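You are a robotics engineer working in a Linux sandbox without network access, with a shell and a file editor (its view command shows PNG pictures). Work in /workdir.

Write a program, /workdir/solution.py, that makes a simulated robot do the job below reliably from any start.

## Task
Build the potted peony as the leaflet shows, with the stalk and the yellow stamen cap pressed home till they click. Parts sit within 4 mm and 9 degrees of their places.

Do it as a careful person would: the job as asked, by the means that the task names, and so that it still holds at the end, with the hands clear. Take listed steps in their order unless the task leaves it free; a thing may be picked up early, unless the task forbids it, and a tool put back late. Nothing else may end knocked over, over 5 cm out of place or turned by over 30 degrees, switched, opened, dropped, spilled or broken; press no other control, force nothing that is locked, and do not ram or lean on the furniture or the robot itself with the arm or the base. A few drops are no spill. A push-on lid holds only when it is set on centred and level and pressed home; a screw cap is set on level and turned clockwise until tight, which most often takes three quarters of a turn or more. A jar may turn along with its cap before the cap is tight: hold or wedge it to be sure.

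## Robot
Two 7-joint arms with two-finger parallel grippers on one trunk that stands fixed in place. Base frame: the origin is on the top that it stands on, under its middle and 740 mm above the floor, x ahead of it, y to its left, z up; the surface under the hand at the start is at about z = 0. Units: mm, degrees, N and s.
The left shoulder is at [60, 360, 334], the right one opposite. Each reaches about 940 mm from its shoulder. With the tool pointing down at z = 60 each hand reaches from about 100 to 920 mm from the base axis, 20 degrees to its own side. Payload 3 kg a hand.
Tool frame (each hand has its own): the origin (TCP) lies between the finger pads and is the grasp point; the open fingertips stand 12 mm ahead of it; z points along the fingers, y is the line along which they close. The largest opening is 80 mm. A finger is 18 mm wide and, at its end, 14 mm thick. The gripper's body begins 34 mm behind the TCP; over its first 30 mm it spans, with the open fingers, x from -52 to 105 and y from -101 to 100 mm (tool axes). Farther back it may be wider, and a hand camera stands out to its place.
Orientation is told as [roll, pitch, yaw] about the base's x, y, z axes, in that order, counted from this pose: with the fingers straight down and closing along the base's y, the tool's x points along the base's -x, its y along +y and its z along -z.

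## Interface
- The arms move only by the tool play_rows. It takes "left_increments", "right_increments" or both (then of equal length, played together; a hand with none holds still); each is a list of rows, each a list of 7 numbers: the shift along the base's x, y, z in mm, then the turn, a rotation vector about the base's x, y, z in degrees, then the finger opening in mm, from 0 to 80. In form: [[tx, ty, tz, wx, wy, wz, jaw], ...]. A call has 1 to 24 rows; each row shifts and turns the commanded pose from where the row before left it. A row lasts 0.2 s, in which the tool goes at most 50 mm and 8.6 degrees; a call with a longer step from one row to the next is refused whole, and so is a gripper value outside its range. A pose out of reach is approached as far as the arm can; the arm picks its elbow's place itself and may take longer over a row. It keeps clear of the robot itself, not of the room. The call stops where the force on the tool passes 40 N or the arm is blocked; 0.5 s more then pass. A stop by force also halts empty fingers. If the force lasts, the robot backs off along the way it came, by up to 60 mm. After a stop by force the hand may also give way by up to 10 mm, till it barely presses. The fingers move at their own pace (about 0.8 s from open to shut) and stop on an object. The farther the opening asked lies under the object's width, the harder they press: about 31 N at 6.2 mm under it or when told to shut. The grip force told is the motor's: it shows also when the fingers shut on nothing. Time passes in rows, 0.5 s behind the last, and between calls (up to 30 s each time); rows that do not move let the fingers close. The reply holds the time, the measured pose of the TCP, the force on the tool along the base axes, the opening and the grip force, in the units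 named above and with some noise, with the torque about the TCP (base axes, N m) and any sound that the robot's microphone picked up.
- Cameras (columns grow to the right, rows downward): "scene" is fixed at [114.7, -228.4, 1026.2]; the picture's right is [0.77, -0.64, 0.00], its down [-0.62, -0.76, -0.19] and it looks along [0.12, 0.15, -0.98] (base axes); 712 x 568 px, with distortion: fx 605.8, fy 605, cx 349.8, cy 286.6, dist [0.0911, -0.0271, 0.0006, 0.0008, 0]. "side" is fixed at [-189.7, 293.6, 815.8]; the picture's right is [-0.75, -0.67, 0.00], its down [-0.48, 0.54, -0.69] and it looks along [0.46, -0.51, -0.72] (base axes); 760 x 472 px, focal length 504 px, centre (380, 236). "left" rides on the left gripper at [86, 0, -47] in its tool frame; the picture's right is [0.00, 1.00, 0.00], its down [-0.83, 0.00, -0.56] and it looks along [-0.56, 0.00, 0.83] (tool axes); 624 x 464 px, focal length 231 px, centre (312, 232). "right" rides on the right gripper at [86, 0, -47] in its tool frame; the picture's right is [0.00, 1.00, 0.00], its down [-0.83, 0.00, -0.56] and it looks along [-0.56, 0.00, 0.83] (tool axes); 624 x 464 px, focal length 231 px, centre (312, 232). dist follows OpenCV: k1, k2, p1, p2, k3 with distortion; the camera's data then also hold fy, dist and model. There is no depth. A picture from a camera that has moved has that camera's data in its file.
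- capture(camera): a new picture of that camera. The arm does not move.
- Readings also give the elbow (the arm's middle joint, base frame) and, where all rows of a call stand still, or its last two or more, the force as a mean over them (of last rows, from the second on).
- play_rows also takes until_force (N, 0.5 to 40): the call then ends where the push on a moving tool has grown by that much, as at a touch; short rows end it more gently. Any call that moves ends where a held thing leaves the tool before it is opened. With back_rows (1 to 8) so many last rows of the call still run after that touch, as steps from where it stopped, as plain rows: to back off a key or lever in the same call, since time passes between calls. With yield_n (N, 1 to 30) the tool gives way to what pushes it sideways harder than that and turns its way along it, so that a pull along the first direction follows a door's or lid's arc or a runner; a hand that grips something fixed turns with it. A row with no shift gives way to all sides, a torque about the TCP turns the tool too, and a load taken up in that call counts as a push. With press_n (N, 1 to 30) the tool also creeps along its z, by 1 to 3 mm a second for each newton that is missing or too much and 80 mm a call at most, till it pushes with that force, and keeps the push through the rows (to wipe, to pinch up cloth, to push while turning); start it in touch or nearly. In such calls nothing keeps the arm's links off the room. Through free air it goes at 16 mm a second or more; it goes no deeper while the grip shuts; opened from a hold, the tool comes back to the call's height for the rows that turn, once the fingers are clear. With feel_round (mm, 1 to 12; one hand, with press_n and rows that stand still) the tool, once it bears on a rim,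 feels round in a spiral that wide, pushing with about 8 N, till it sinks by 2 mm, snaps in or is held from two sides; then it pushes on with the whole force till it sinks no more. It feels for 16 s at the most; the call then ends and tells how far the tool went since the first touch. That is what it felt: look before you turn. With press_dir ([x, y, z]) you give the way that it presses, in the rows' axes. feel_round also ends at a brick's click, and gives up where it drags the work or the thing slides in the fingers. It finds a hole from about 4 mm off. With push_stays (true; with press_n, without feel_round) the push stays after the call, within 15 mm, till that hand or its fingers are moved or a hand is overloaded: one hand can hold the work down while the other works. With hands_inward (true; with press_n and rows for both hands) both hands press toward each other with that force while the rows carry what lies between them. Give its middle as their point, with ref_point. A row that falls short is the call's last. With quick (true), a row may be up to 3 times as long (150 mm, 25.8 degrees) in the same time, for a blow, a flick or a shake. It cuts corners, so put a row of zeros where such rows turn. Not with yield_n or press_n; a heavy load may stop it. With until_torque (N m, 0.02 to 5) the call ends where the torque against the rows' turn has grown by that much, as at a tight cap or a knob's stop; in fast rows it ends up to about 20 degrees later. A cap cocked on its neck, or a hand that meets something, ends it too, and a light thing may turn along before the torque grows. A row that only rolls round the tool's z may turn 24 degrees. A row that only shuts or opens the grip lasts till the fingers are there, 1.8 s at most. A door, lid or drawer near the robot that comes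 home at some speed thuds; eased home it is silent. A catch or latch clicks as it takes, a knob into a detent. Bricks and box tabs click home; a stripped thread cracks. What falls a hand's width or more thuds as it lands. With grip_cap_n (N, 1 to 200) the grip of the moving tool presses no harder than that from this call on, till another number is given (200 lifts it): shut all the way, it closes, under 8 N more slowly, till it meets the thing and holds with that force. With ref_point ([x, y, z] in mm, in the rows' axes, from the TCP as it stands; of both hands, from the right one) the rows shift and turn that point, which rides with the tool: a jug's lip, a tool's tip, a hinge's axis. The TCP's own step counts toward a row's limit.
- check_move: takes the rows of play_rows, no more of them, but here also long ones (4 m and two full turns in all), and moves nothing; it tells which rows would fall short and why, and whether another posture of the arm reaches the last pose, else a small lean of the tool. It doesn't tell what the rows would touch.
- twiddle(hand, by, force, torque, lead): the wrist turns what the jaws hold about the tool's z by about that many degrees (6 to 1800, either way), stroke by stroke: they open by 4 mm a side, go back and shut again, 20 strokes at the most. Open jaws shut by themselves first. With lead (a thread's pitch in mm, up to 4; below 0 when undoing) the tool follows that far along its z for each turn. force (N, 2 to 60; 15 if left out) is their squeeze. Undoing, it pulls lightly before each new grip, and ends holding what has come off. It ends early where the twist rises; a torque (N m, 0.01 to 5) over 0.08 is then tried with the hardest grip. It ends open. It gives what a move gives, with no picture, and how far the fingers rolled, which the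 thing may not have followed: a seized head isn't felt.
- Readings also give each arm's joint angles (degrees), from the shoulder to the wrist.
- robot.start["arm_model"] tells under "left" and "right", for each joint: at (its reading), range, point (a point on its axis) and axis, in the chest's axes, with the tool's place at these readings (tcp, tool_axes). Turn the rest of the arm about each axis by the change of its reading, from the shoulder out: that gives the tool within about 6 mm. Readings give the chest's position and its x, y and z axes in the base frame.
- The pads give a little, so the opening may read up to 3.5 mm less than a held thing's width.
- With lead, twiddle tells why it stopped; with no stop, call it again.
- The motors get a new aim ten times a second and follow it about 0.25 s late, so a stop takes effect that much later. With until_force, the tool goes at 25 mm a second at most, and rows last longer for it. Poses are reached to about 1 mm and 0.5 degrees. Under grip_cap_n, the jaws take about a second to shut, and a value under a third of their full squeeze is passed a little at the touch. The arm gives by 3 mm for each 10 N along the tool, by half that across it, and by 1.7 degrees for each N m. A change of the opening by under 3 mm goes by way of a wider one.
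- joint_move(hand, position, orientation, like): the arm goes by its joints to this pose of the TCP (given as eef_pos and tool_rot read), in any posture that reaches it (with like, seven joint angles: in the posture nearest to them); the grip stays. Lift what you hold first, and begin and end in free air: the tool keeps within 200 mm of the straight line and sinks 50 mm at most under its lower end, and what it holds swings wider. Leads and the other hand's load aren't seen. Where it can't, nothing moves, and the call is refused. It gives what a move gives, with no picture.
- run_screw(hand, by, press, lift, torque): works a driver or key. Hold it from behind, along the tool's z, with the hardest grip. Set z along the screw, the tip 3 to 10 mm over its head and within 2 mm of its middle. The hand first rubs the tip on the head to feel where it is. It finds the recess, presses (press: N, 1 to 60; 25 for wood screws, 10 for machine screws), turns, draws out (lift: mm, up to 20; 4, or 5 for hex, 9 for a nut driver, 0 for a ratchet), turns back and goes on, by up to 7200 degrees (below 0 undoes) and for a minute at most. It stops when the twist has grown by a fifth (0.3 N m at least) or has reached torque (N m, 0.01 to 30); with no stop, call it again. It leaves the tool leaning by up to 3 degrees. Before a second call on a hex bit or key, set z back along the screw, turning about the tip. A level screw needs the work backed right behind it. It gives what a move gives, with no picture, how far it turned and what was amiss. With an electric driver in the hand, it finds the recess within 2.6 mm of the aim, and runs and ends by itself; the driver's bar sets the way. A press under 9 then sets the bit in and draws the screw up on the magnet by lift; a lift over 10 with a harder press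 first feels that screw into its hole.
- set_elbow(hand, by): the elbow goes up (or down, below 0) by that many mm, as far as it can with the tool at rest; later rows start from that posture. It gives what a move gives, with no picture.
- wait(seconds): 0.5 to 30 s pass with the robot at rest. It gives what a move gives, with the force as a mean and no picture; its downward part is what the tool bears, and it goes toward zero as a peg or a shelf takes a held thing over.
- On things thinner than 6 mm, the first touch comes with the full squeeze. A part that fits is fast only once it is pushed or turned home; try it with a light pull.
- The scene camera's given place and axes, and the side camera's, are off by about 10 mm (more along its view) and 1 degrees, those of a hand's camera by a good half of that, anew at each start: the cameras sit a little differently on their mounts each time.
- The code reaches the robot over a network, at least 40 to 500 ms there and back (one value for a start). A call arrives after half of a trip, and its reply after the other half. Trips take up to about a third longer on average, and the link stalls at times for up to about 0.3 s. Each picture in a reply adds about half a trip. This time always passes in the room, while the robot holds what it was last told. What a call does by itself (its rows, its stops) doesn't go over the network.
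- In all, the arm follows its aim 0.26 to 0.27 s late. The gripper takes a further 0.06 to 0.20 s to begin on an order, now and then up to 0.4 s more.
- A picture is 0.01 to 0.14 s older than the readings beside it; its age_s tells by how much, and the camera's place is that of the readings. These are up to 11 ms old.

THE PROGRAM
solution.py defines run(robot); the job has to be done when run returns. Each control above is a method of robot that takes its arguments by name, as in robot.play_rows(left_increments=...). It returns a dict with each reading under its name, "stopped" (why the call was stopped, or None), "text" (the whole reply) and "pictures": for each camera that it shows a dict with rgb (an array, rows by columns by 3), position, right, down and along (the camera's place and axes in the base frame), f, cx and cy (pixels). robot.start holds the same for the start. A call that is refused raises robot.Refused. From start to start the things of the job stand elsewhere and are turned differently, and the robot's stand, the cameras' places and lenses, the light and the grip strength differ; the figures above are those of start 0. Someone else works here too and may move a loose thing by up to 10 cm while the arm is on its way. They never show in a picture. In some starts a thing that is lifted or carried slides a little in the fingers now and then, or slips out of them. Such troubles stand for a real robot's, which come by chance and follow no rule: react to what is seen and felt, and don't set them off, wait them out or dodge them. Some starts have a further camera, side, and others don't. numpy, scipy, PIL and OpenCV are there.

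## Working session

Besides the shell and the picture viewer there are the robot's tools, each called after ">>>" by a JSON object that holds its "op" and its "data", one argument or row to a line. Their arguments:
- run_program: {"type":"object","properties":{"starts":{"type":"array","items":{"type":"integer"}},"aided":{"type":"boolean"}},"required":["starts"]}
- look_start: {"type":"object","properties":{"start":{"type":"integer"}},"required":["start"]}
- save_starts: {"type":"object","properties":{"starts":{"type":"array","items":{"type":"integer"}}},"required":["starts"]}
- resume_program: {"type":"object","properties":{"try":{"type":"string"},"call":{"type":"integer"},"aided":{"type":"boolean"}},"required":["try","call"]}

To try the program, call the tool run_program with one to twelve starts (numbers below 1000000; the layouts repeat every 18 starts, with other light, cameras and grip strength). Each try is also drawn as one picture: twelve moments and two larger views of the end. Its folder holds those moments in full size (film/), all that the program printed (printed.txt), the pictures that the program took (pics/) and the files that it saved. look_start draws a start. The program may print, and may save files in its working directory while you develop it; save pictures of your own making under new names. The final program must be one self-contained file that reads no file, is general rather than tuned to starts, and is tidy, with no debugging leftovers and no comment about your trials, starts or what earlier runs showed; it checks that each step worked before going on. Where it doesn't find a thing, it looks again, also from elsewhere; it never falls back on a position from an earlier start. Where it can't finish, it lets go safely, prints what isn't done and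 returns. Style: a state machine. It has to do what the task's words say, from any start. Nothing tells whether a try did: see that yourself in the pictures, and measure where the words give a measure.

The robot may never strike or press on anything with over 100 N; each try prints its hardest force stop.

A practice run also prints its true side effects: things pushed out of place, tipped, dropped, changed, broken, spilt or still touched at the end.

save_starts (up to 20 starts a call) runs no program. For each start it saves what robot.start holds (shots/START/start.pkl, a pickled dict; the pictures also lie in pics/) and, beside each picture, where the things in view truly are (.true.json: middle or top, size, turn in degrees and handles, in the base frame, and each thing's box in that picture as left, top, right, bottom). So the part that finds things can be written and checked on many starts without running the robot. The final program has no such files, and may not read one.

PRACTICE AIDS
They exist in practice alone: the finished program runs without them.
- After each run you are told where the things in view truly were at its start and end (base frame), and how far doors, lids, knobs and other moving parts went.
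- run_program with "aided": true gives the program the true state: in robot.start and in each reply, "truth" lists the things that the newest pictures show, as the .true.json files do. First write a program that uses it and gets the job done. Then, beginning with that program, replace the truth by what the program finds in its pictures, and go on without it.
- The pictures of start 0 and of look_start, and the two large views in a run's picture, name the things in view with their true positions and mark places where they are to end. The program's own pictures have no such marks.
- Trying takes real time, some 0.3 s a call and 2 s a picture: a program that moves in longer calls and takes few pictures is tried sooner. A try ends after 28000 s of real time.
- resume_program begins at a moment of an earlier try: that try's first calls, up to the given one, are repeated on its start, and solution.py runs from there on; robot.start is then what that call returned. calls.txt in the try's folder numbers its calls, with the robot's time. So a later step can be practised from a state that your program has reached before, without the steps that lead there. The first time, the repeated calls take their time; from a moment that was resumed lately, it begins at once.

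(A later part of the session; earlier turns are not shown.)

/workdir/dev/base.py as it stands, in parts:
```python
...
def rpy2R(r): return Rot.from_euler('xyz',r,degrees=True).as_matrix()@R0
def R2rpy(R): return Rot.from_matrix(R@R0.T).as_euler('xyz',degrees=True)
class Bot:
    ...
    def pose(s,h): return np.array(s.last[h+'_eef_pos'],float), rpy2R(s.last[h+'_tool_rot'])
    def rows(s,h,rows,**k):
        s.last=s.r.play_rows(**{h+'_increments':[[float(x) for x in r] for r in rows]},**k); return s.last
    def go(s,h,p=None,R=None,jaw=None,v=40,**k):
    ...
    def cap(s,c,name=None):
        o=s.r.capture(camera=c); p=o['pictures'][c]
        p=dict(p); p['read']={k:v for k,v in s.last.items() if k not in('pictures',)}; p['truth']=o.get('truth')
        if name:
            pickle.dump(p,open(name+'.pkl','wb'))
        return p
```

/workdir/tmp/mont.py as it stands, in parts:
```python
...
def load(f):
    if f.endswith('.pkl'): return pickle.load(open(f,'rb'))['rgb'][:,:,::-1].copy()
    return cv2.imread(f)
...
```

View /workdir/tmp/a.png

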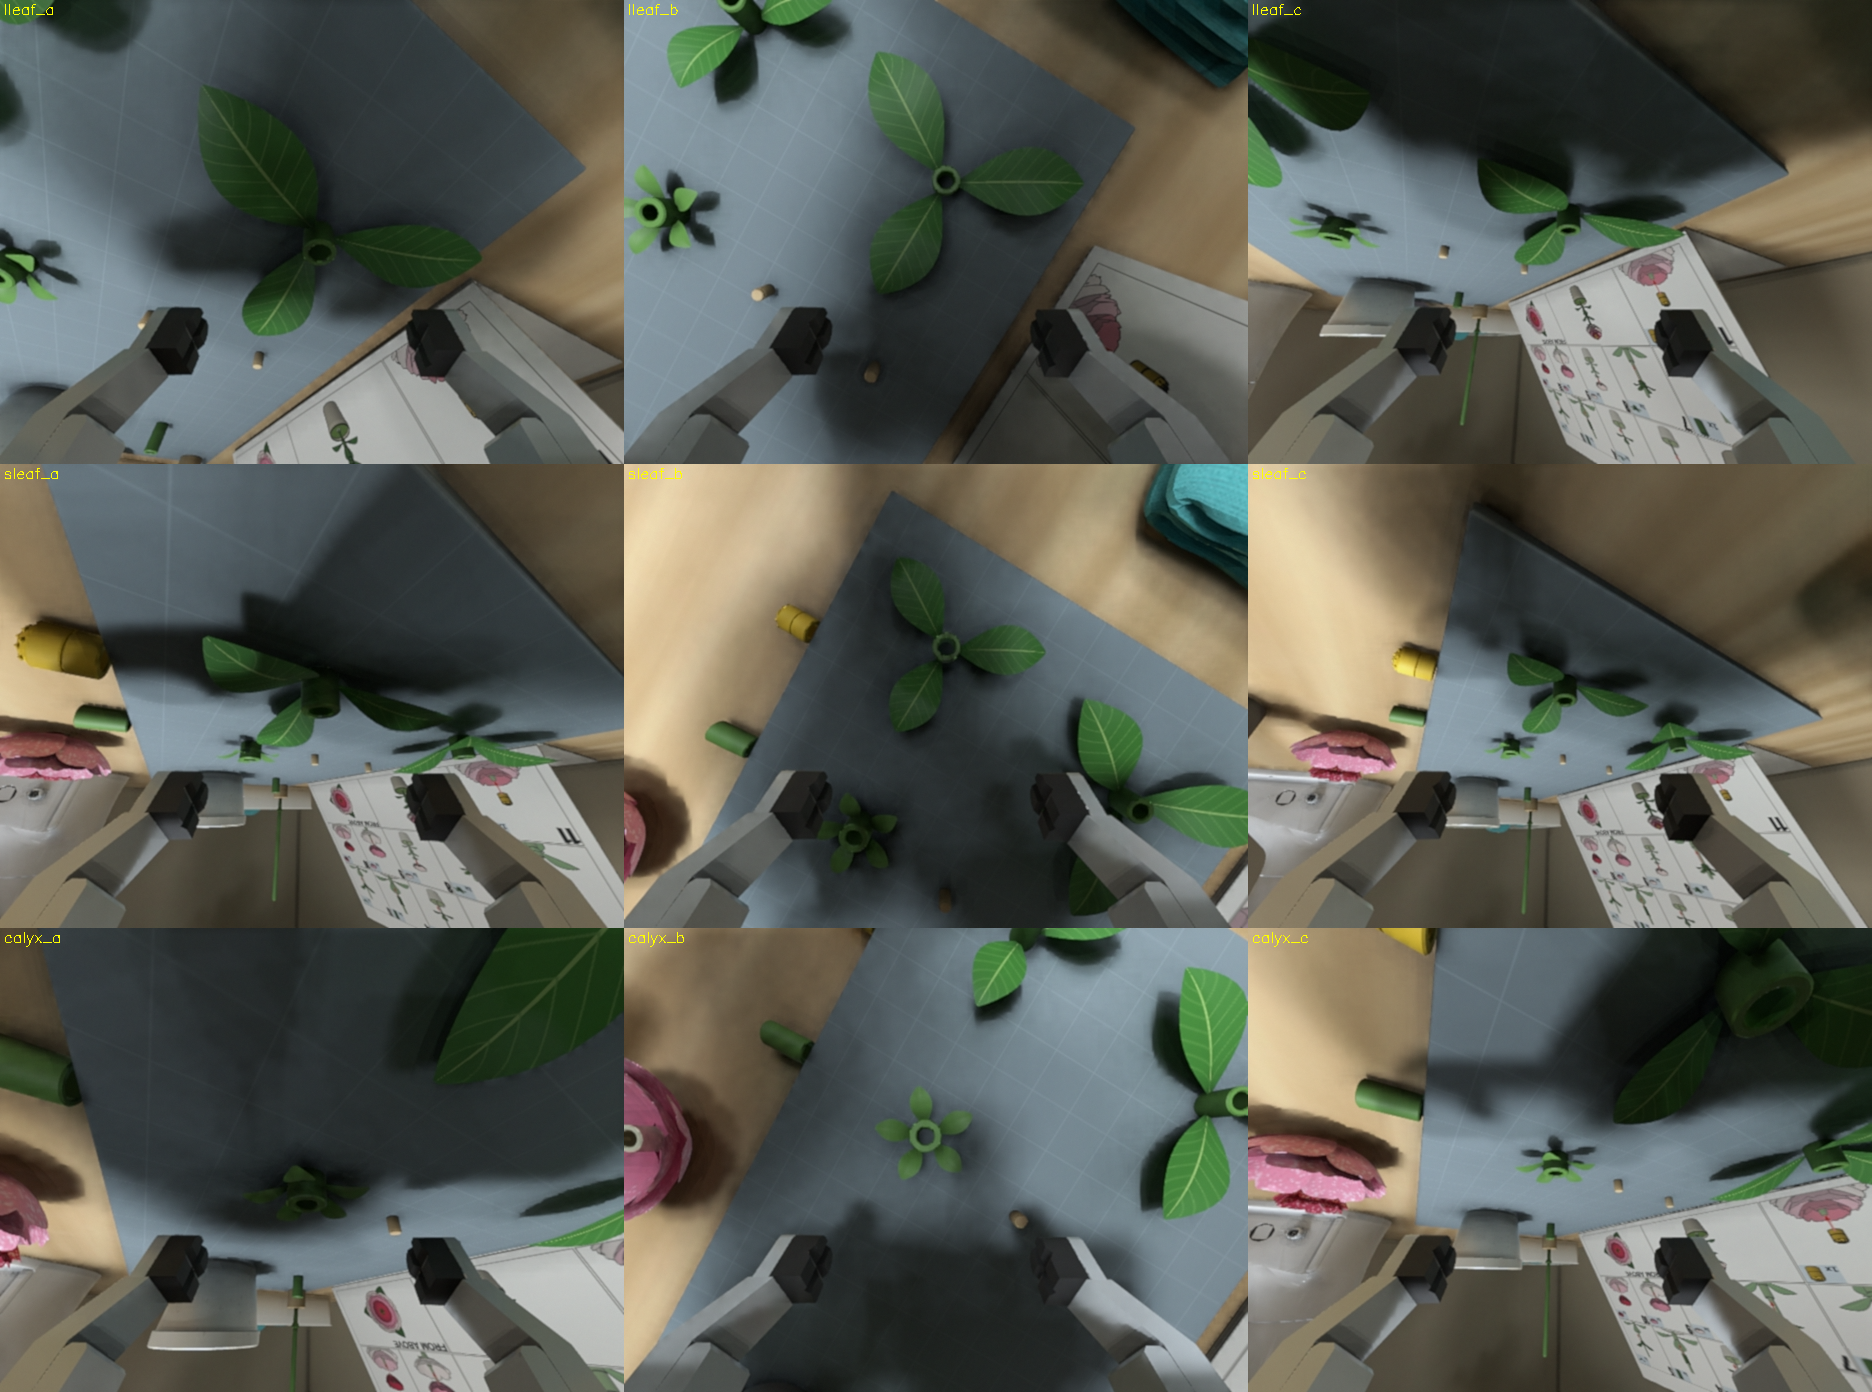

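View /workdir/tmp/b.png

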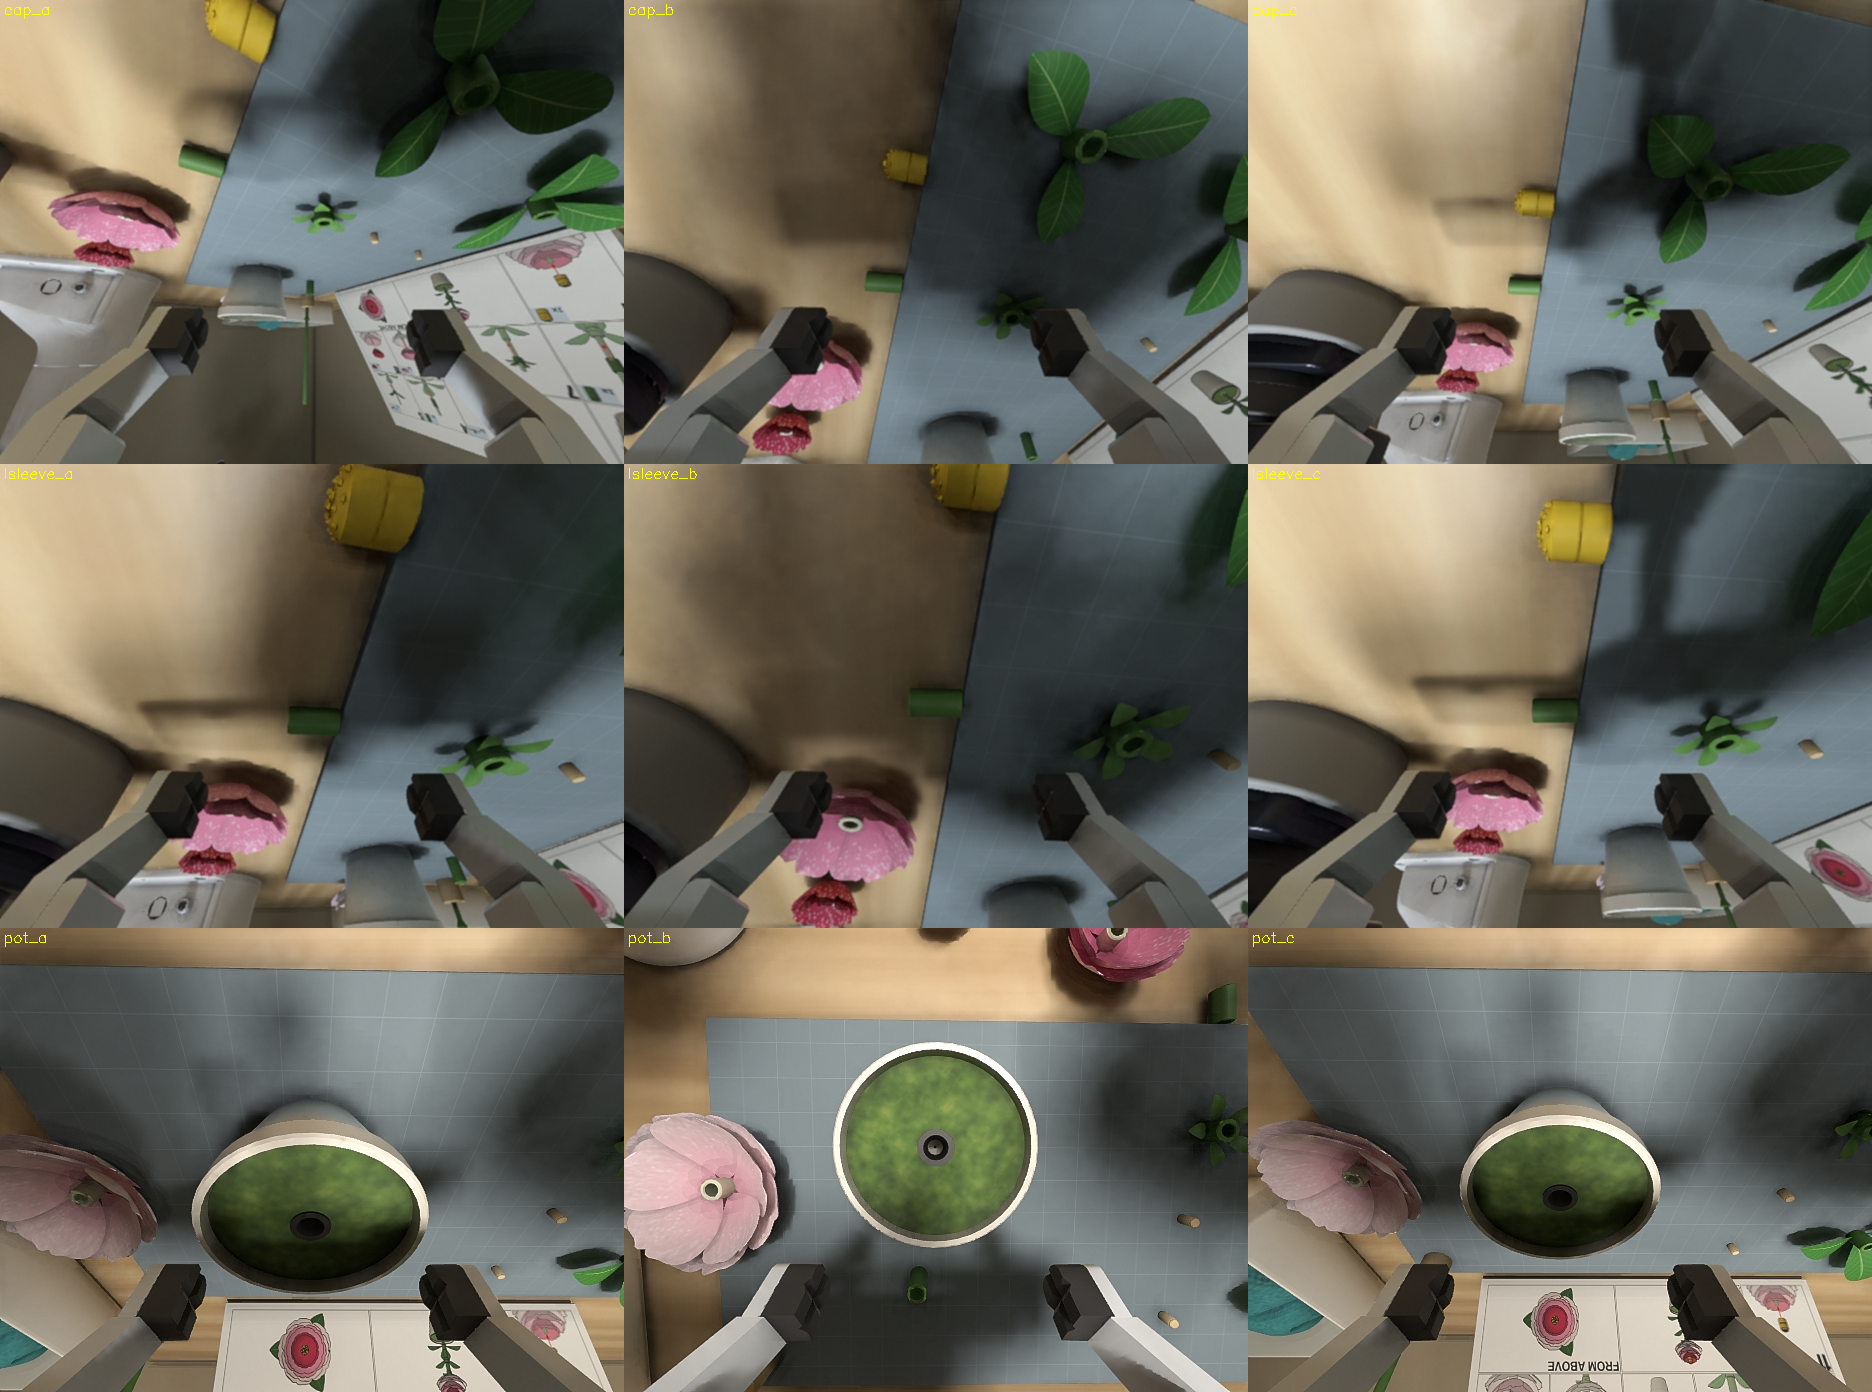

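View /workdir/tmp/c.png

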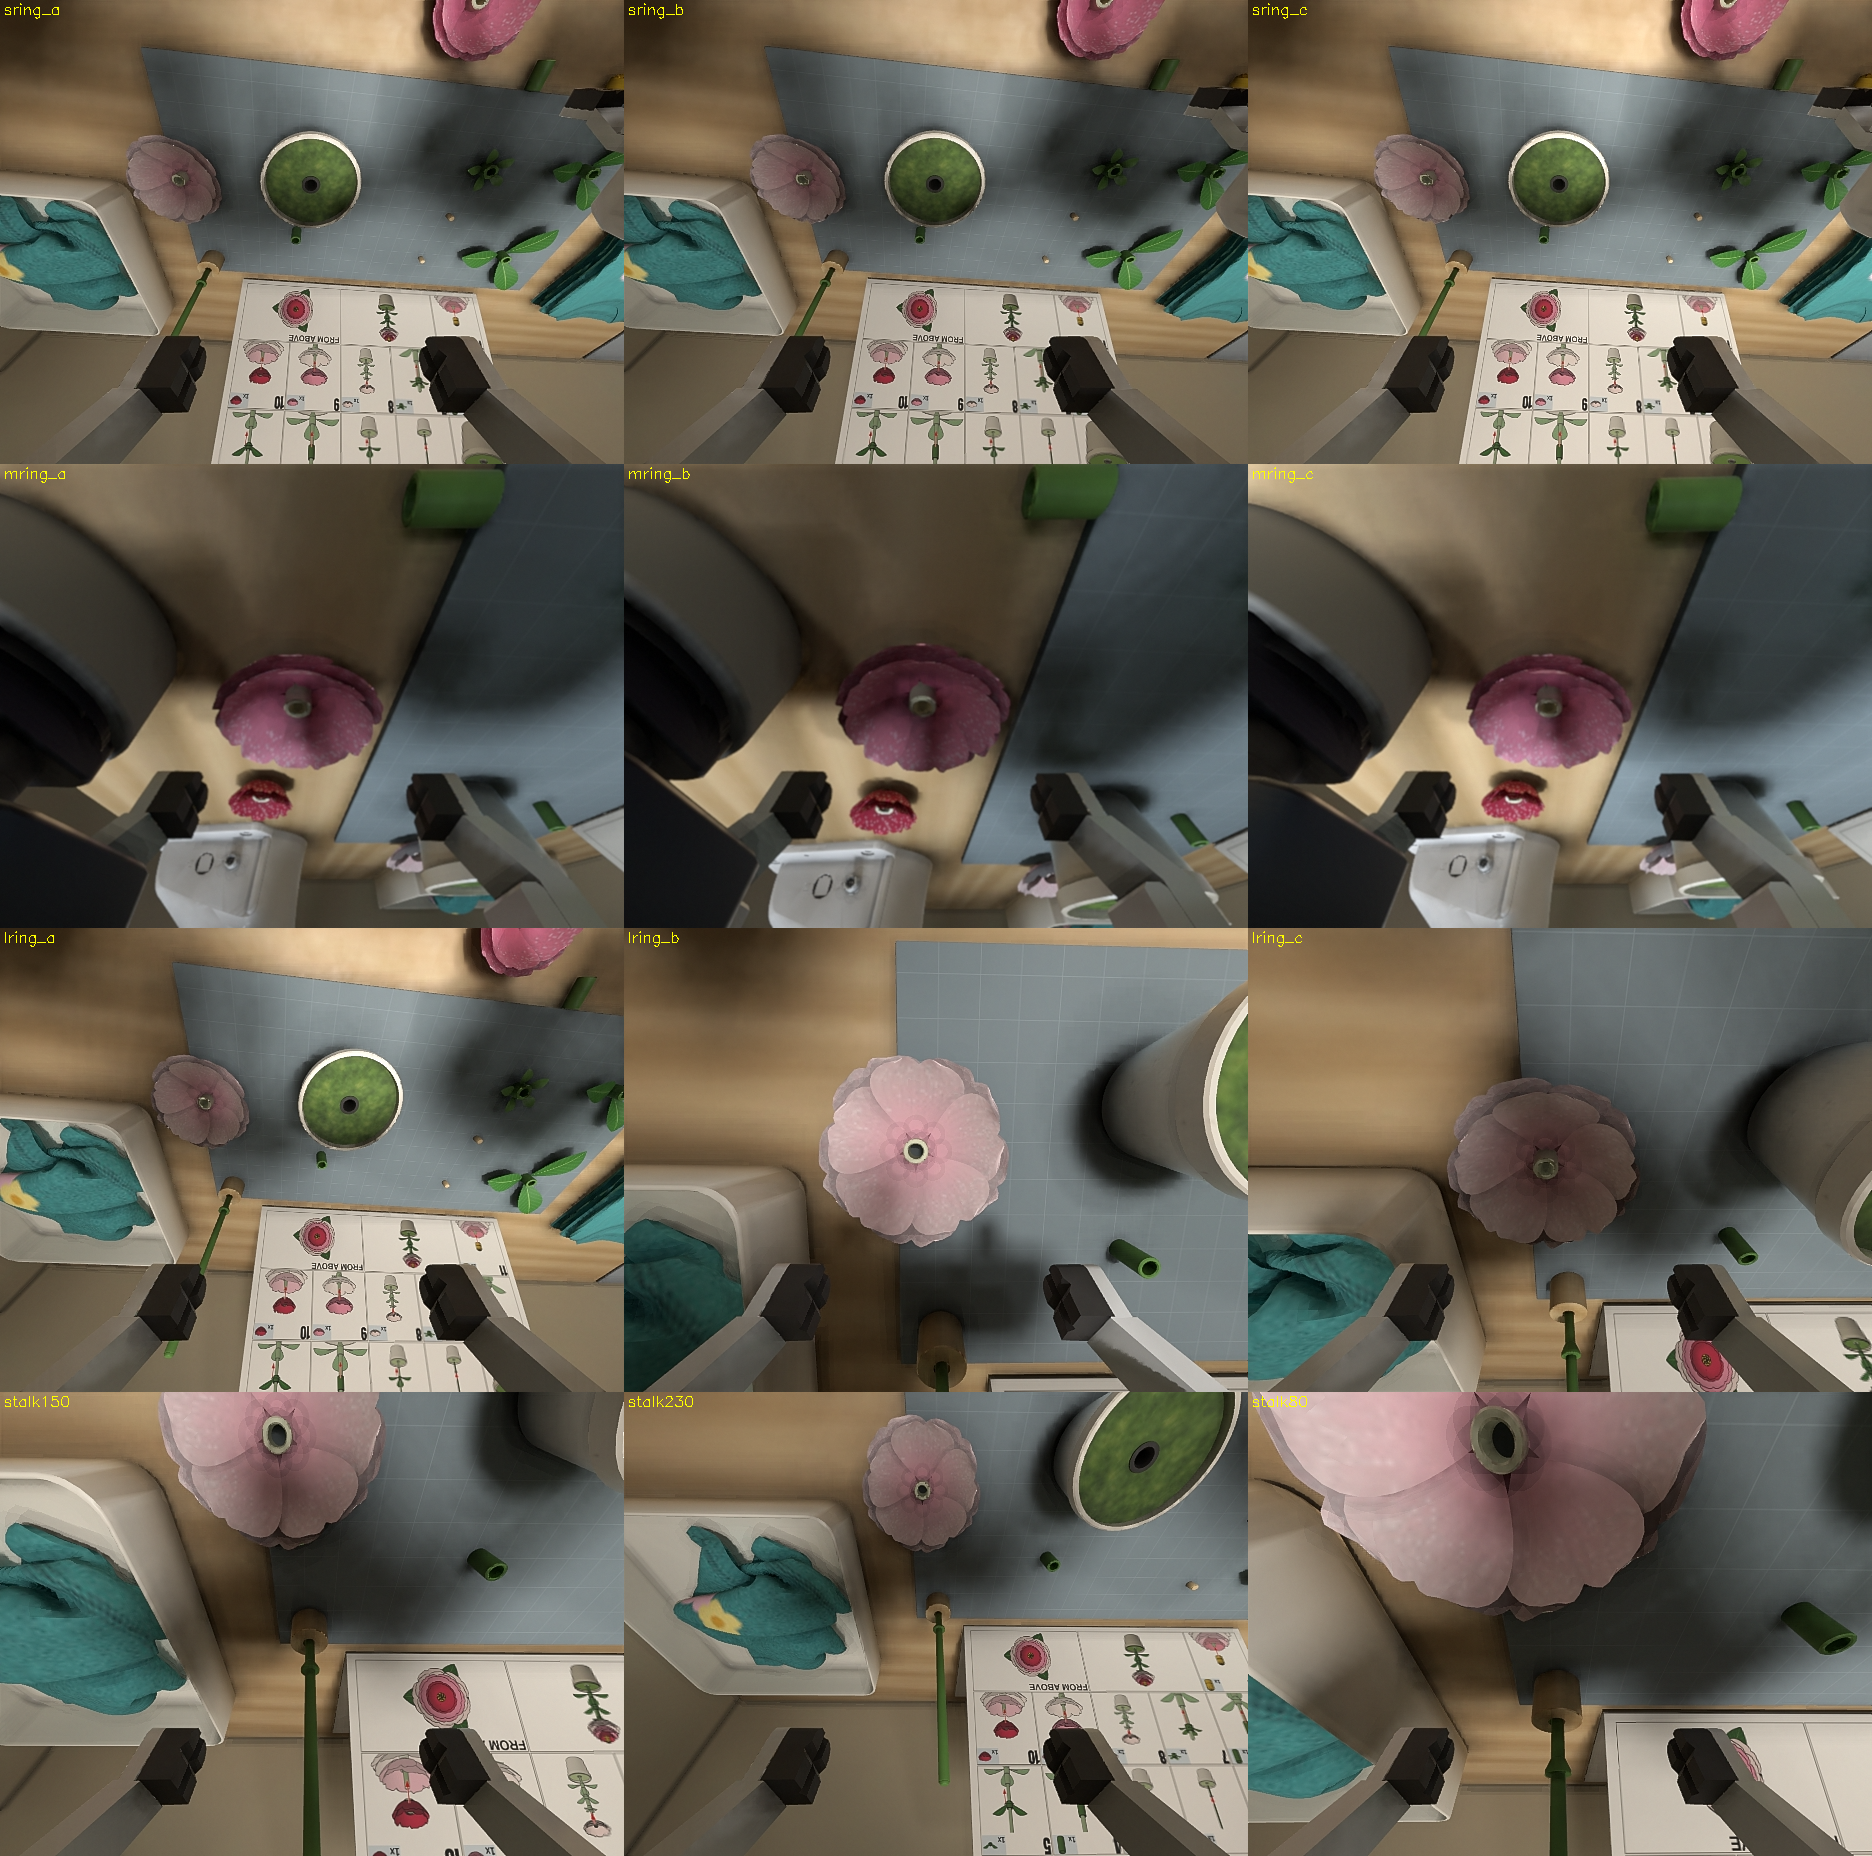

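View /workdir/runs/003_start0/film.png

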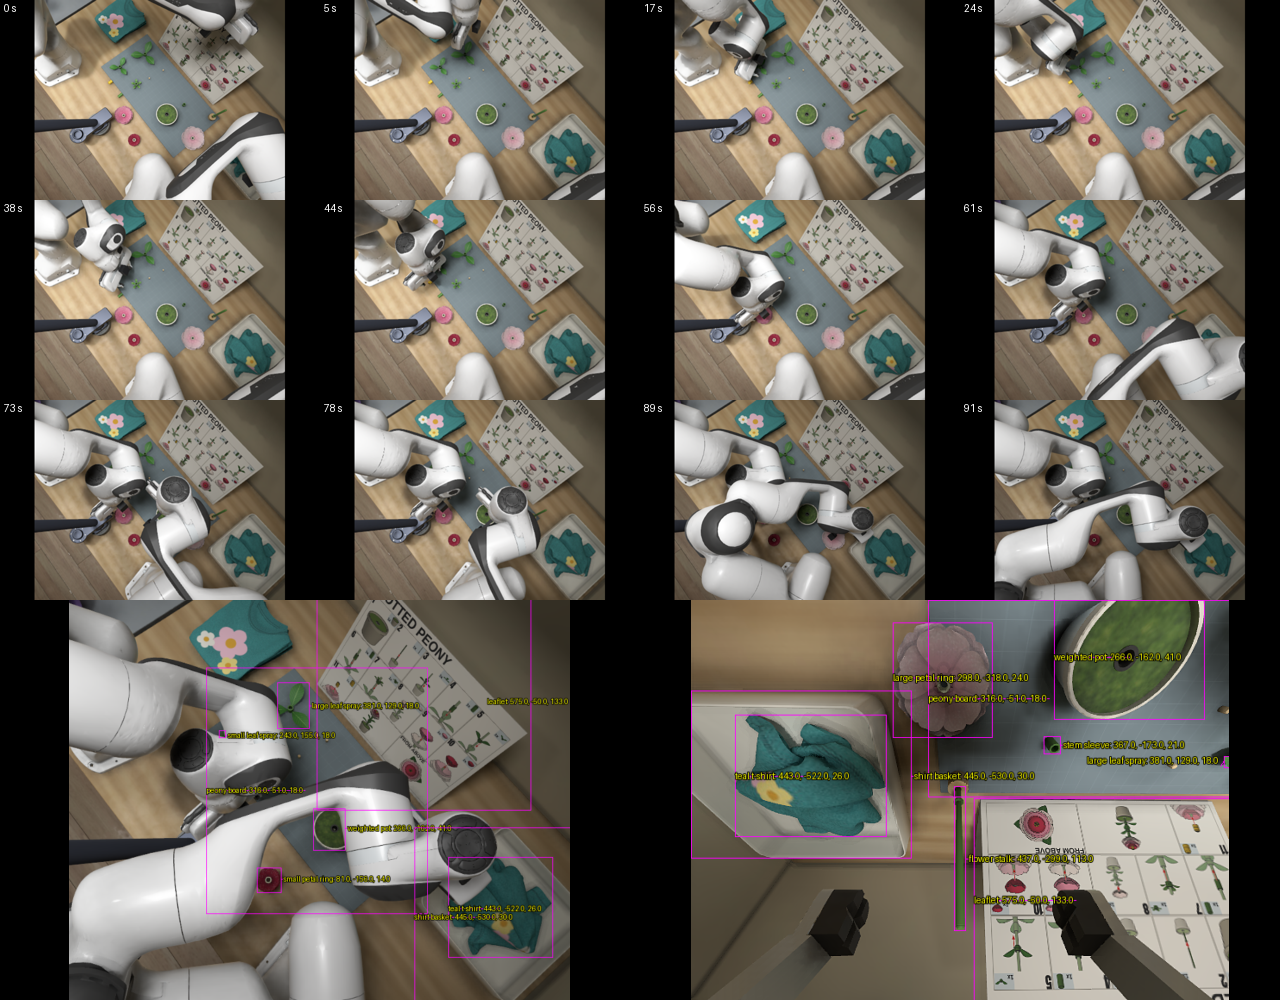

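```bash
cd /workdir; cat > dev/kin.py <<'E'
import numpy as np
from scipy.spatial.transform import Rotation as Rot
class Arm:
    def __init__(s,m,chest):
        s.at=np.array(m['at']); s.lim=np.array(m['range']); s.pt=np.array(m['point'])+chest; ax=np.array(m['axis']); s.ax=ax/np.linalg.norm(ax,axis=1)[:,None]
        s.tcp=np.array(m['tcp'])+chest; s.R=np.array(m['tool_axes']).T
    def fk(s,q):
        R=np.eye(3); t=np.zeros(3); pts=[]; axs=[]
        for i in range(7):
            pts.append(R@s.pt[i]+t); axs.append(R@s.ax[i])
            Q=Rot.from_rotvec(s.ax[i]*np.radians(q[i]-s.at[i])).as_matrix()
            t=t+R@(s.pt[i]-Q@s.pt[i]); R=R@Q
        return R@s.tcp+t,R@s.R,np.array(pts),np.array(axs)
E
python3 - <<'E'
import sys,glob,pickle,numpy as np
sys.path.insert(0,'dev')
from kin import *; from base import *
np.set_printoptions(precision=1,suppress=True,linewidth=200)
d=pickle.load(open('shots/0/start.pkl','rb'))
A={h:Arm(d['arm_model'][h],np.array(d['chest position'])) for h in('left','right')}
fs=[pickle.load(open(f,'rb')) for f in glob.glob('runs/003*/*.pkl')]
fs.sort(key=lambda p:p['read']['time'])
for p in fs:
    r=p['read']
    for h in A:
        if np.linalg.norm(np.array(r[h+'_eef_pos'])-p['position'])>110: continue
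        t,R,pts,ax=A[h].fk(r[h+'_joint angles'])
        Rm=rpy2R(r[h+'_tool_rot'])
        print(h,r['time'],np.array(r[h+'_eef_pos']),np.array(r[h+'_tool_rot']),t-r[h+'_eef_pos'],Rot.from_matrix(R@Rm.T).as_rotvec(degrees=True),np.array(r[h+'_joint angles']),np.array(r[h+'_elbow']),pts[3]-r[h+'_elbow'], Rm.T@(p['position']-np.array(r[h+'_eef_pos'])))
for s in range(18):
    d=pickle.load(open(f'shots/{s}/start.pkl','rb'))
    print(s,d['left_joint angles'],d['right_joint angles'])
E
```

```text
left 6.6 [382.6 130.7  58.8] [  0.    0.  -59.9] [ 0.  -0.8  0.4] [-0.1 -0.1 -0. ] [ 34.   12.4   1.2 155.8  -1.3  11.7 -23.5] [181.8 278.4 625.5] [ 0.2 -3.  -0.5] [ 84.7   0.4 -47.7]
left 8.1 [406.4  86.1  69.4] [ -0.1  29.9 -60. ] [ 0.  -0.   0.1] [ 0.   0.1 -0.1] [ 45.4  24.3  -3.9 126.9  -8.8  57.8 -12. ] [208.5 218.9 588.9] [-0.6 -1.1 -0.7] [ 84.7   0.5 -48.2]
left 11.7 [355.6 172.6  86.8] [  0.2 -29.7 -60.1] [ 0.1 -0.1  0.1] [-0.  0.  0.] [-49.2  38.4  74.5 173.   30.5 -32.5 -76. ] [260.1 470.7 566.5] [-0.3 -1.1  1.5] [ 84.7   0.1 -46.8]
left 16.9 [242.2 157.2  57.3] [  0.5 -29.9 -60.1] [-0.   0.3  0. ] [ 0. -0.  0.] [-107.1   -3.2  156.9  167.6  163.9   20.9 -173.2] [116.7 280.8 646.1] [ 1.8 -0.6 -0.7] [ 84.8   0.6 -47.2]
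left 20.6 [267.6 110.4  69. ] [ -0.4  29.8 -60.3] [0.2 0.1 0.2] [-0.  -0.   0.1] [-68.5 -21.5 125.1 148.4  18.9  51.3 -22.4] [ 63.2 188.3 609.5] [ 1.  -2.   1.2] [ 85.4   0.3 -48.2]
left 23.9 [222.9 191.3  86.1] [  0.2 -23.8 -60.2] [-0.2 -0.6  0.1] [-0. -0. -0.] [  19.5   -9.8   39.4  173.7  148.2   11.8 -147.8] [ 51.2 308.8 655.3] [-0.2 -1.3  1. ] [ 85.    0.4 -47.2]
left 29.8 [251.1  50.3  49.4] [  0.1 -19.8 -59.6] [ 0.2 -0.7  0.3] [-0.1  0.1  0. ] [ 122.2   24.8  -47.1  152.   128.1   13.8 -105.8] [ 13.6 173.8 596.7] [-0.3 -1.4  0.7] [ 84.7   0.2 -47.3]
left 31.9 [279.2   8.   65. ] [ -0.1  30.  -60.2] [-0.2 -0.1  0.2] [ 0.   0.  -0.1] [112.2  36.7 -52.1 129.5  30.7  63.5 -24.9] [ 34.5 122.6 558.5] [-1.   0.3 -1.3] [ 84.9   0.3 -47.9]
left 38.1 [226.7  93.7  81.2] [ -0.4 -29.9 -60. ] [ 1.   0.3 -0. ] [ 0.  -0.1  0.1] [ -41.6   25.6   77.3  164.2 -150.4   19.6  118. ] [228.4 398.7 611.8] [-0.6  2.5 -0.6] [ 84.8   0.6 -46.9]
left 41.0 [203.9 107.9 109.3] [ -0.1 -30.3 -60.1] [0.6 0.1 0.2] [0.1 0.  0.2] [ -64.8   22.6  102.1  169.9 -146.1   15.7  117.7] [178.5 420.8 628. ] [-0.6  0.2  4.5] [ 84.6   0.5 -47.3]
left 42.8 [177.6  96.3  81.3] [  4.1   4.6 -77.4] [0.1 0.  0.3] [ 0.  -0.   0.1] [ -55.9  -32.2  114.2  146.6 -131.   -32.4  118.8] [ 10.9 156.6 582.5] [ 1.  -2.1  1. ] [ 84.9   0.7 -47.8]
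left 43.9 [170.8 131.1  82.8] [  1.5  -7.8 -82.1] [ 0.   0.3 -0.2] [ 0. -0. -0.] [ -73.5   -6.   118.8  164.4 -122.3  -10.2   87. ] [108.6 268.9 647.3] [ 0.2  0.9 -3.1] [ 85.5   1.1 -47. ]
left 48.2 [153.   56.4  50.5] [  1.6  -7.7 -82.3] [ 0.6 -0.7  0.1] [-0.  -0.1  0. ] [-70.6 -20.5 129.1 160.9 -82.4 -17.1  62.5] [ 65.6 191.5 611.6] [ 1.9 -3.2  0.3] [ 84.5   0.8 -47.3]
left 49.6 [155.8  39.5  52.3] [  1.6   3.8 -84.8] [ 0.8 -0.4  0.4] [-0.  -0.1  0. ] [ -64.   -36.3  128.3  137.2 -128.6  -32.8  117.5] [ 17.3 124.9 557.8] [0.9 1.4 0.7] [ 84.8   1.  -48. ]
left 51.2 [156.7  65.7  64. ] [  0.7  -9.3 -87.1] [ 0.7 -0.5  0.4] [-0.1 -0.1  0. ] [-110.1  -12.1  164.3  156.6 -113.8   -8.3   82.3] [127.7 233.9 626.5] [ 2.8 -1.4 -0.1] [ 84.9   0.7 -47.1]
left 55.8 [116.2 -25.7  71.9] [  0.7  -9.7 -87. ] [ 0.2 -0.3  0.4] [ 0.   0.  -0.1] [ -56.6  -30.3  125.2  141.3 -108.9  -27.3  101.2] [  5.5 155.8 581.8] [ 0.5 -0.4  1.1] [ 84.8   0.9 -47.5]
left 56.6 [116.2 -33.   71.4] [  0.7  -4.8 -87.4] [ 0.1 -0.4  0.4] [0.  0.  0.1] [ -58.1  -34.7  128.2  132.5 -122.7  -32.4  118. ] [ -2.6 137.  565.9] [ 0.5  0.3 -1.1] [ 84.6   0.7 -47.3]
left 57.5 [115.2 -24.7  74.7] [  0.7  -8.7 -88. ] [ 0.3 -0.2  0.5] [-0.   0.   0.1] [ -61.3  -27.9  130.8  138.6 -119.1  -25.5  110.2] [ 20.9 159.4 590. ] [ 0.1 -1.  -1.9] [ 85.1   1.1 -47.9]
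right 65.8 [ 264.6 -159.7  105.4] [0.  0.1 0.1] [0.4 0.5 0.6] [ 0.1 -0.1 -0. ] [ 88.2 -17.2 -57.9 173.6 -43.5  21.2  72.9] [ 126.4 -412.   647.7] [ 1.8 -1.8  1.2] [ 85.2   1.  -46.5]
right 67.3 [ 315.3 -160.6  114.5] [ 0.2 30.1  0. ] [-0.4 -0.  -0.1] [ 0. -0. -0.] [123.3 -24.3 -97.8 152.7 -11.6  51.7  40.1] [ 204.5 -433.6  617.3] [0.7 1.2 0.2] [ 85.2   1.2 -46.8]
right 68.9 [ 261.2 -160.4  124.4] [ 0.  -2.3 -0.2] [0.5 0.  0.4] [-0. -0. -0.] [ 89.6 -28.4 -61.5 173.7 -56.7  31.5  83. ] [ 130.5 -476.9  632.4] [ 1.1  0.7 -1.6] [ 85.3   0.6 -47. ]
right 71.9 [ 252.2 -160.   250.3] [-0.3 -1.9  4.7] [ 0.  -0.   0.1] [-0.  -0.1 -0.1] [ 85.  -59.  -42.4 169.7 -41.1  66.6  73.7] [  92.7 -603.1  546.6] [ 1.8 -0.4  2.5] [ 85.    1.1 -46.6]
right 72.8 [ 252.6 -160.   250.4] [-0.3 -1.9  4.7] [0.3 0.  0.4] [ 0.  -0.  -0.1] [ 85.  -59.  -42.5 169.6 -41.1  66.6  73.6] [  94.5 -601.3  548.5] [ 0.1 -2.2  0.5] [ 85.4   1.2 -46.6]
right 73.6 [ 252.7 -160.   250.4] [-0.3 -1.9  4.7] [0.2 0.  0.4] [ 0.  -0.  -0.1] [ 85.  -59.  -42.5 169.6 -41.1  66.6  73.6] [  94.5 -601.3  548.5] [ 0.1 -2.2  0.5] [ 85.5   1.2 -46.6]
right 78.1 [ 265.6 -198.9  246.7] [ 0.8 -1.5  4.7] [-0.2  0.1  0. ] [-0.1  0.   0. ] [ 72.4 -62.4 -40.2 173.  -39.2  66.5  63.2] [  34.4 -614.7  537.3] [ 0.5 -0.6 -0.9] [ 85.6   1.2 -46.5]
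right 80.2 [ 341.1 -305.7   95.1] [ 0.6 26.   0.6] [-0.3  0.3  0.2] [0.1 0.  0.1] [ 94.5 -35.1 -96.3 156.7 -39.1  56.9  37.6] [ 155.7 -541.3  586.3] [ 0.8 -0.8  1.2] [ 85.4   0.8 -46.7]
right 83.1 [ 303.3 -309.4   98.7] [0.4 3.8 0.3] [ 0.1 -0.3  0.1] [-0. -0.  0.] [133.6  47.9 -95.4 173.8  76.5  52.  -36.8] [ -40.3 -134.4  553. ] [ 1.6 -3.  -1.4] [ 85.4   1.  -46.7]
right 86.5 [ 336.8 -305.1  242.2] [ 0.2 -6.6  0.2] [ 0.1 -0.4 -0.2] [-0.   0.   0.1] [ 135.8   85.  -118.6  170.    65.    84.6  -35.9] [-114.6  -89.9  402.2] [ 1.9 -1.2 -1.4] [ 85.7   0.6 -46.7]
right 87.7 [ 378.8 -298.5  149.1] [ 0.2 -6.6  0.3] [-0.3 -0.5 -0.1] [-0.   0.1 -0. ] [128.8  59.6 -98.6 166.6  78.9  57.4 -38.9] [ -42.1 -100.4  505.9] [-1.2 -1.  -1.4] [ 85.6   0.9 -46.6]
right 88.7 [ 378.4 -298.5   80.1] [ 0.2 -6.8  0.3] [-0.6 -0.1 -0.2] [ 0.   0.1 -0. ] [117.3  54.  -80.  163.8  94.2  48.3 -46.8] [ 10.1 -90.1 510.1] [ 0.9  1.9 -1.9] [ 85.7   1.  -46.5]
0 [33.4, 17.6, 8.0, 92.4, -2.6, 70.1, 41.9] [-11.9, -46.8, -3.0, 152.3, -2.2, 74.5, -13.3]
1 [-5.6, -15.7, -0.7, 129.5, -0.2, 66.2, -6.2] [24.2, 5.7, 4.8, 119.5, -0.6, 54.8, 29.3]
2 [6.7, 1.5, 4.7, 113.2, -0.2, 65.1, 11.5] [4.6, -17.2, 4.2, 139.0, 1.5, 58.2, 7.8]
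3 [10.0, -12.1, 6.7, 127.5, 1.6, 64.6, 15.9] [14.9, 10.3, 4.6, 113.6, -1.0, 56.1, 20.0]
4 [2.3, 3.7, 2.6, 118.2, -0.2, 58.1, 5.1] [14.1, -7.8, 5.5, 126.5, 0.9, 61.3, 19.2]
5 [6.9, 6.9, 5.3, 113.8, -0.7, 59.3, 12.5] [6.6, -9.8, 4.5, 126.9, 0.9, 62.9, 10.6]
6 [-2.4, -9.0, 1.2, 131.0, 0.2, 58.1, -1.3] [24.8, -7.4, 4.7, 122.3, 0.7, 65.0, 29.2]
7 [16.5, -4.3, 5.1, 116.6, 0.4, 67.7, 21.4] [5.2, -18.4, 8.0, 130.0, 2.7, 68.2, 11.8]
8 [11.0, -9.7, 6.2, 127.2, 1.2, 62.4, 16.5] [4.8, -17.3, 5.5, 129.4, 1.8, 67.9, 9.4]
9 [12.2, -4.7, 4.3, 118.4, 0.4, 66.3, 16.3] [7.9, -8.4, 5.4, 126.2, 0.9, 62.2, 12.7]
10 [16.2, -8.0, 4.7, 127.3, 0.7, 60.7, 20.5] [5.5, -18.0, 6.5, 137.1, 2.3, 60.9, 10.6]
11 [15.1, -11.2, 6.9, 129.1, 1.5, 62.0, 21.2] [2.3, -22.8, 0.1, 137.7, 0.0, 65.0, 2.3]
12 [31.9, 23.2, 8.3, 92.1, -3.6, 64.9, 41.0] [1.4, 16.6, -1.6, 101.7, 0.5, 61.7, -0.3]
13 [34.5, 3.7, 8.3, 109.7, -0.6, 66.7, 42.9] [-5.9, -42.2, -0.2, 156.2, -0.2, 66.0, -6.0]
14 [8.0, -10.8, 4.6, 133.2, 1.0, 57.6, 11.9] [12.0, -16.0, 8.6, 135.9, 2.7, 60.0, 18.9]
15 [12.9, 14.2, 4.6, 102.2, -1.3, 63.6, 17.9] [5.8, -11.2, 4.1, 127.9, 0.9, 63.3, 9.4]
16 [12.1, 5.2, 4.3, 112.9, -0.4, 61.9, 16.7] [12.5, -6.2, 5.6, 126.0, 0.7, 60.2, 17.7]
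17 [15.4, -5.0, 4.7, 118.5, 0.4, 66.5, 19.9] [6.1, -22.4, 4.9, 140.8, 2.1, 61.5, 9.6]
```

```bash
cd /workdir; cat > dev/kin.py <<'E'
import numpy as np
from scipy.spatial.transform import Rotation as Rot
DH = [(0, 333, 0), (0, 0, -90), (0, 316, 90), (82.5, 0, 90), (-82.5, 384, -90), (0, 0, 90), (88, 0, 90)]
TOOL_LENGTH = 207.0
SIGN = {'left': np.array([-1, 1, -1, -1, -1, -1, -1]), 'right': np.array([1, 1, 1, -1, 1, -1, 1])}
OFFSET = np.array([0, 0, 0, 0, 0, 180, 45.0])

def rz(a):
    a=np.asarray(a,float); c,s=np.cos(a),np.sin(a); M=np.zeros(a.shape+(3,3)); M[...,0,0]=c; M[...,1,1]=c; M[...,0,1]=-s; M[...,1,0]=s; M[...,2,2]=1; return M
def rx(a):
    c,s=np.cos(a),np.sin(a); return np.array([[1,0,0],[0,c,-s],[0,s,c]])
class Arm:
    def __init__(s,hand,start):
        m=start['arm_model'][hand]
        s.sign=SIGN[hand]; s.lim=np.array(m['range'],float)
        s.shoulder=np.array(m['point'][0])+start['chest position']
        s.base=s.shoulder-[0,0,333]
    def frames(s,q):
        q=np.radians(np.atleast_2d(q)*s.sign+OFFSET); n=len(q)
        R=np.tile(np.eye(3),(n,1,1)); p=np.tile(s.base,(n,1)); Rs=[R]; ps=[p]
        for i,(a,d,al) in enumerate(DH):
            p=p+R[:,:,0]*a; R=R@rx(np.radians(al)); p=p+R[:,:,2]*d; R=R@rz(q[:,i]); Rs.append(R); ps.append(p)
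        ps.append(p+R[:,:,2]*TOOL_LENGTH); Rs.append(R@rz(np.radians(135.)))
        return np.stack(ps,1),np.stack(Rs,1)
E
python3 - <<'E'
import sys,glob,pickle,numpy as np
sys.path.insert(0,'dev')
from kin import *; from base import *
np.set_printoptions(precision=1,suppress=True,linewidth=200)
d=pickle.load(open('shots/0/start.pkl','rb'))
A={h:Arm(h,d) for h in('left','right')}
fs=[pickle.load(open(f,'rb')) for f in glob.glob('runs/003*/*.pkl')]
fs.sort(key=lambda p:p['read']['time'])
for p in fs[::4]:
    r=p['read']
    for h in A:
        ps,Rs=A[h].frames(r[h+'_joint angles'])
        Rm=rpy2R(r[h+'_tool_rot'])
        print(h,ps[0,-1]-r[h+'_eef_pos'],Rot.from_matrix(Rs[0,-1].T@Rm).as_rotvec(degrees=True))
E
```

```text
left [-0.1 -0.8  0.4] [ 0.   0.1 -0. ]
right [-0.1  0.1 -0.3] [ 0.  -0.  -0.1]
left [-0.1  0.2  0.2] [-0.  0.  0.]
right [-0.4 -0.4 -0.3] [-0.  -0.1 -0. ]
left [ 0.8  0.3 -0. ] [0.1 0.  0.1]
right [-0.3 -0.2 -0.4] [-0.  -0.1  0.1]
left [ 0.4 -0.6 -0. ] [ 0.1  0.  -0. ]
right [ 0.1 -0.1  0.1] [-0.   0.  -0.1]
left [ 0.  -0.4  0.3] [-0.  -0.   0.1]
right [ 0.  -0.6  0.1] [-0.1  0.  -0.1]
left [-0.1 -0.5  0.2] [ 0. -0. -0.]
right [ 0.6 -0.1  0.4] [-0.  -0.  -0.1]
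left [ 0.2 -0.   0.3] [-0.   0.1 -0.1]
right [-0.2  0.  -0.1] [-0.1 -0.   0. ]
left [ 0.4  0.  -0.1] [0. 0. 0.]
right [-0.2 -0.5 -0. ] [-0.  -0.1 -0. ]
```

```bash
cd /workdir; cat >> dev/kin.py <<'E'
    def ik(s,p,R,step=3.0,q7=None):
        if q7 is None: q7=np.arange(-160,160.1,step)
        q7=np.radians(q7)
        R6=R@rz(np.radians(-135.))@rz(-q7)@rx(np.radians(-90))
        v=s.shoulder-(p-TOOL_LENGTH*R[:,2]-88*R6[:,:,0])
        A,B=np.hypot(82.5,316),np.hypot(82.5,384)
        c=(A*A+B*B-(v*v).sum(1))/(2*A*B)
        q4=np.arccos(np.clip(c,-1,1))-np.pi-np.arctan(82.5/316)-np.arctan(82.5/384)
        ux=-82.5*np.cos(q4)-316*np.sin(q4)+82.5; uy=82.5*np.sin(q4)-316*np.cos(q4)-384
        u6=np.einsum('nij,ni->nj',R6,v)
        s5=u6[:,2]/ux; ok=(np.abs(c)<1)&(np.abs(s5)<1)
        out=[]
        for q5 in (np.arcsin(np.clip(s5,-1,1)),np.pi-np.arcsin(np.clip(s5,-1,1))):
            q6=np.arctan2(uy,ux*np.cos(q5))-np.arctan2(u6[:,1],u6[:,0])
            R3=R6@rz(-q6)@rx(-np.pi/2)@rz(-q5)@rx(np.pi/2)@rz(-q4)@rx(-np.pi/2)
            q2=np.arccos(np.clip(R3[:,2,2],-1,1)); q1=np.arctan2(R3[:,1,2],R3[:,0,2]); q3=np.arctan2(R3[:,2,1],-R3[:,2,0])
            for b in ((q1,q2,q3),(q1+np.pi,-q2,q3+np.pi)):
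                out.append(np.stack([*b,q4,q5,q6,q7],1)[ok])
        q=(np.degrees(np.concatenate(out))-OFFSET)*s.sign
        mid=s.lim.mean(1); q=(q-mid+180)%360-180+mid
        return q[((q>s.lim[:,0]+3)&(q<s.lim[:,1]-3)).all(1)]
E
cat >> dev/base.py <<'E'
def jm(b,A,h,p,R,ref=None):
    Q=A[h].ik(np.array(p,float),R,1.0)
    if not len(Q): print('no ik',h,p); return
    ps,_=A[h].frames(Q)
    q0=np.array(b.last[h+'_joint angles'])
    marg=np.minimum(Q-A[h].lim[:,0],A[h].lim[:,1]-Q).min(1)
    cost=-ps[:,4,2]/3+np.abs(Q-q0).sum(1)/10+np.maximum(0,20-marg)*3+np.maximum(0,-430-ps[:,4,1])
    q=Q[np.argmin(cost)]
    try:
        t0=b.last['time']
        b.last=b.r.joint_move(hand=h,position=[float(x) for x in p],orientation=[float(x) for x in R2rpy(R)],like=[float(x) for x in q])
        print('jm',h,np.round(q0),'->',np.round(q),'err',np.round(np.array(b.last[h+'_joint angles'])-q,1),np.round(b.pose(h)[0]-p,1),round(b.last['time']-t0,1),b.last['stopped'])
        return True
    except b.r.Refused as e: print('REFUSED',h,p,e)
def lookat(c,t,up):
    a=np.array(t,float)-c; a/=np.linalg.norm(a)
    d=np.array(up,float); d=d-a*(a@d); d/=np.linalg.norm(d)
    r=np.cross(d,a)
    C=np.array([r,d,a]).T
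    T=np.array([[0,1,0],[-.8275,0,-.5614],[-.5614,0,.8275]]).T
    R=Rot.from_matrix(C@T.T).as_matrix()
    return np.array(c)-R@[86,0,-47],R
E
cat > dev/x3.py <<'E'
def run(robot):
    b=Bot(robot); A={h:Arm(h,robot.start) for h in('left','right')}
    o=robot.check_move(right_increments=[[-100,0,0,0,0,0,80]]*5); print(o)
    o=robot.check_move(left_increments=[[-450,-170,-300,0,0,0,80]]); print(o['text'])
    jm(b,A,'right',[380,-150,330],rpy2R([0,0,0])); print(b.last['text'])
    jm(b,A,'left',*lookat([380,130,400],[380,-150,400],[0,0,1])); b.cap('left','g_y+')
    for yaw in (45,90,135):
        jm(b,A,'right',[380,-150,330],rpy2R([0,0,yaw])); b.cap('left',f'g_{yaw}')
    jm(b,A,'right',[380,-150,330],rpy2R([0,0,90]))
    jm(b,A,'left',*lookat([380,50,340],[380,-150,345],[0,0,1])); b.cap('left','f_80')
    b.go('right',jaw=14); b.rows('right',[[0]*6+[14]]*3); b.cap('left','f_14')
    jm(b,A,'right',[380,-150,330],rpy2R([0,0,0])); b.cap('left','f_14s')
    b.cap('scene','sc1');b.cap('side','si1')
    b.go('right',jaw=80)
    jm(b,A,'left',[400,330,380],rpy2R([0,0,0]))
    for nm,c,t in (('m',[298,-50,70],[298,-185,30]),('l',[435,20,110],[435,-140,30]),('s',[300,8,140],[155,8,20])):
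        pass
    jm(b,A,'right',*lookat([298,-185,330],[298,-185,0],[1,0,0])); b.cap('right','top1')
    jm(b,A,'right',*lookat([298,-185,170],[298,-185,0],[1,0,0])); b.cap('right','mtop')
    jm(b,A,'right',*lookat([298,-185,330],[298,-185,0],[1,0,0]))
    jm(b,A,'right',*lookat([330,-185,450],[330,-600,200],[0,0,1])); b.cap('right','wall')
    jm(b,A,'right',*lookat([330,-185,450],[0,0,300],[0,0,1])); b.cap('right','pole')
    jm(b,A,'right',*lookat([250,-185,200],[0,0,50],[0,0,1])); b.cap('right','pole2')
E
cat dev/base.py dev/kin.py dev/x3.py > solution.py
```

```text
(no output)
```

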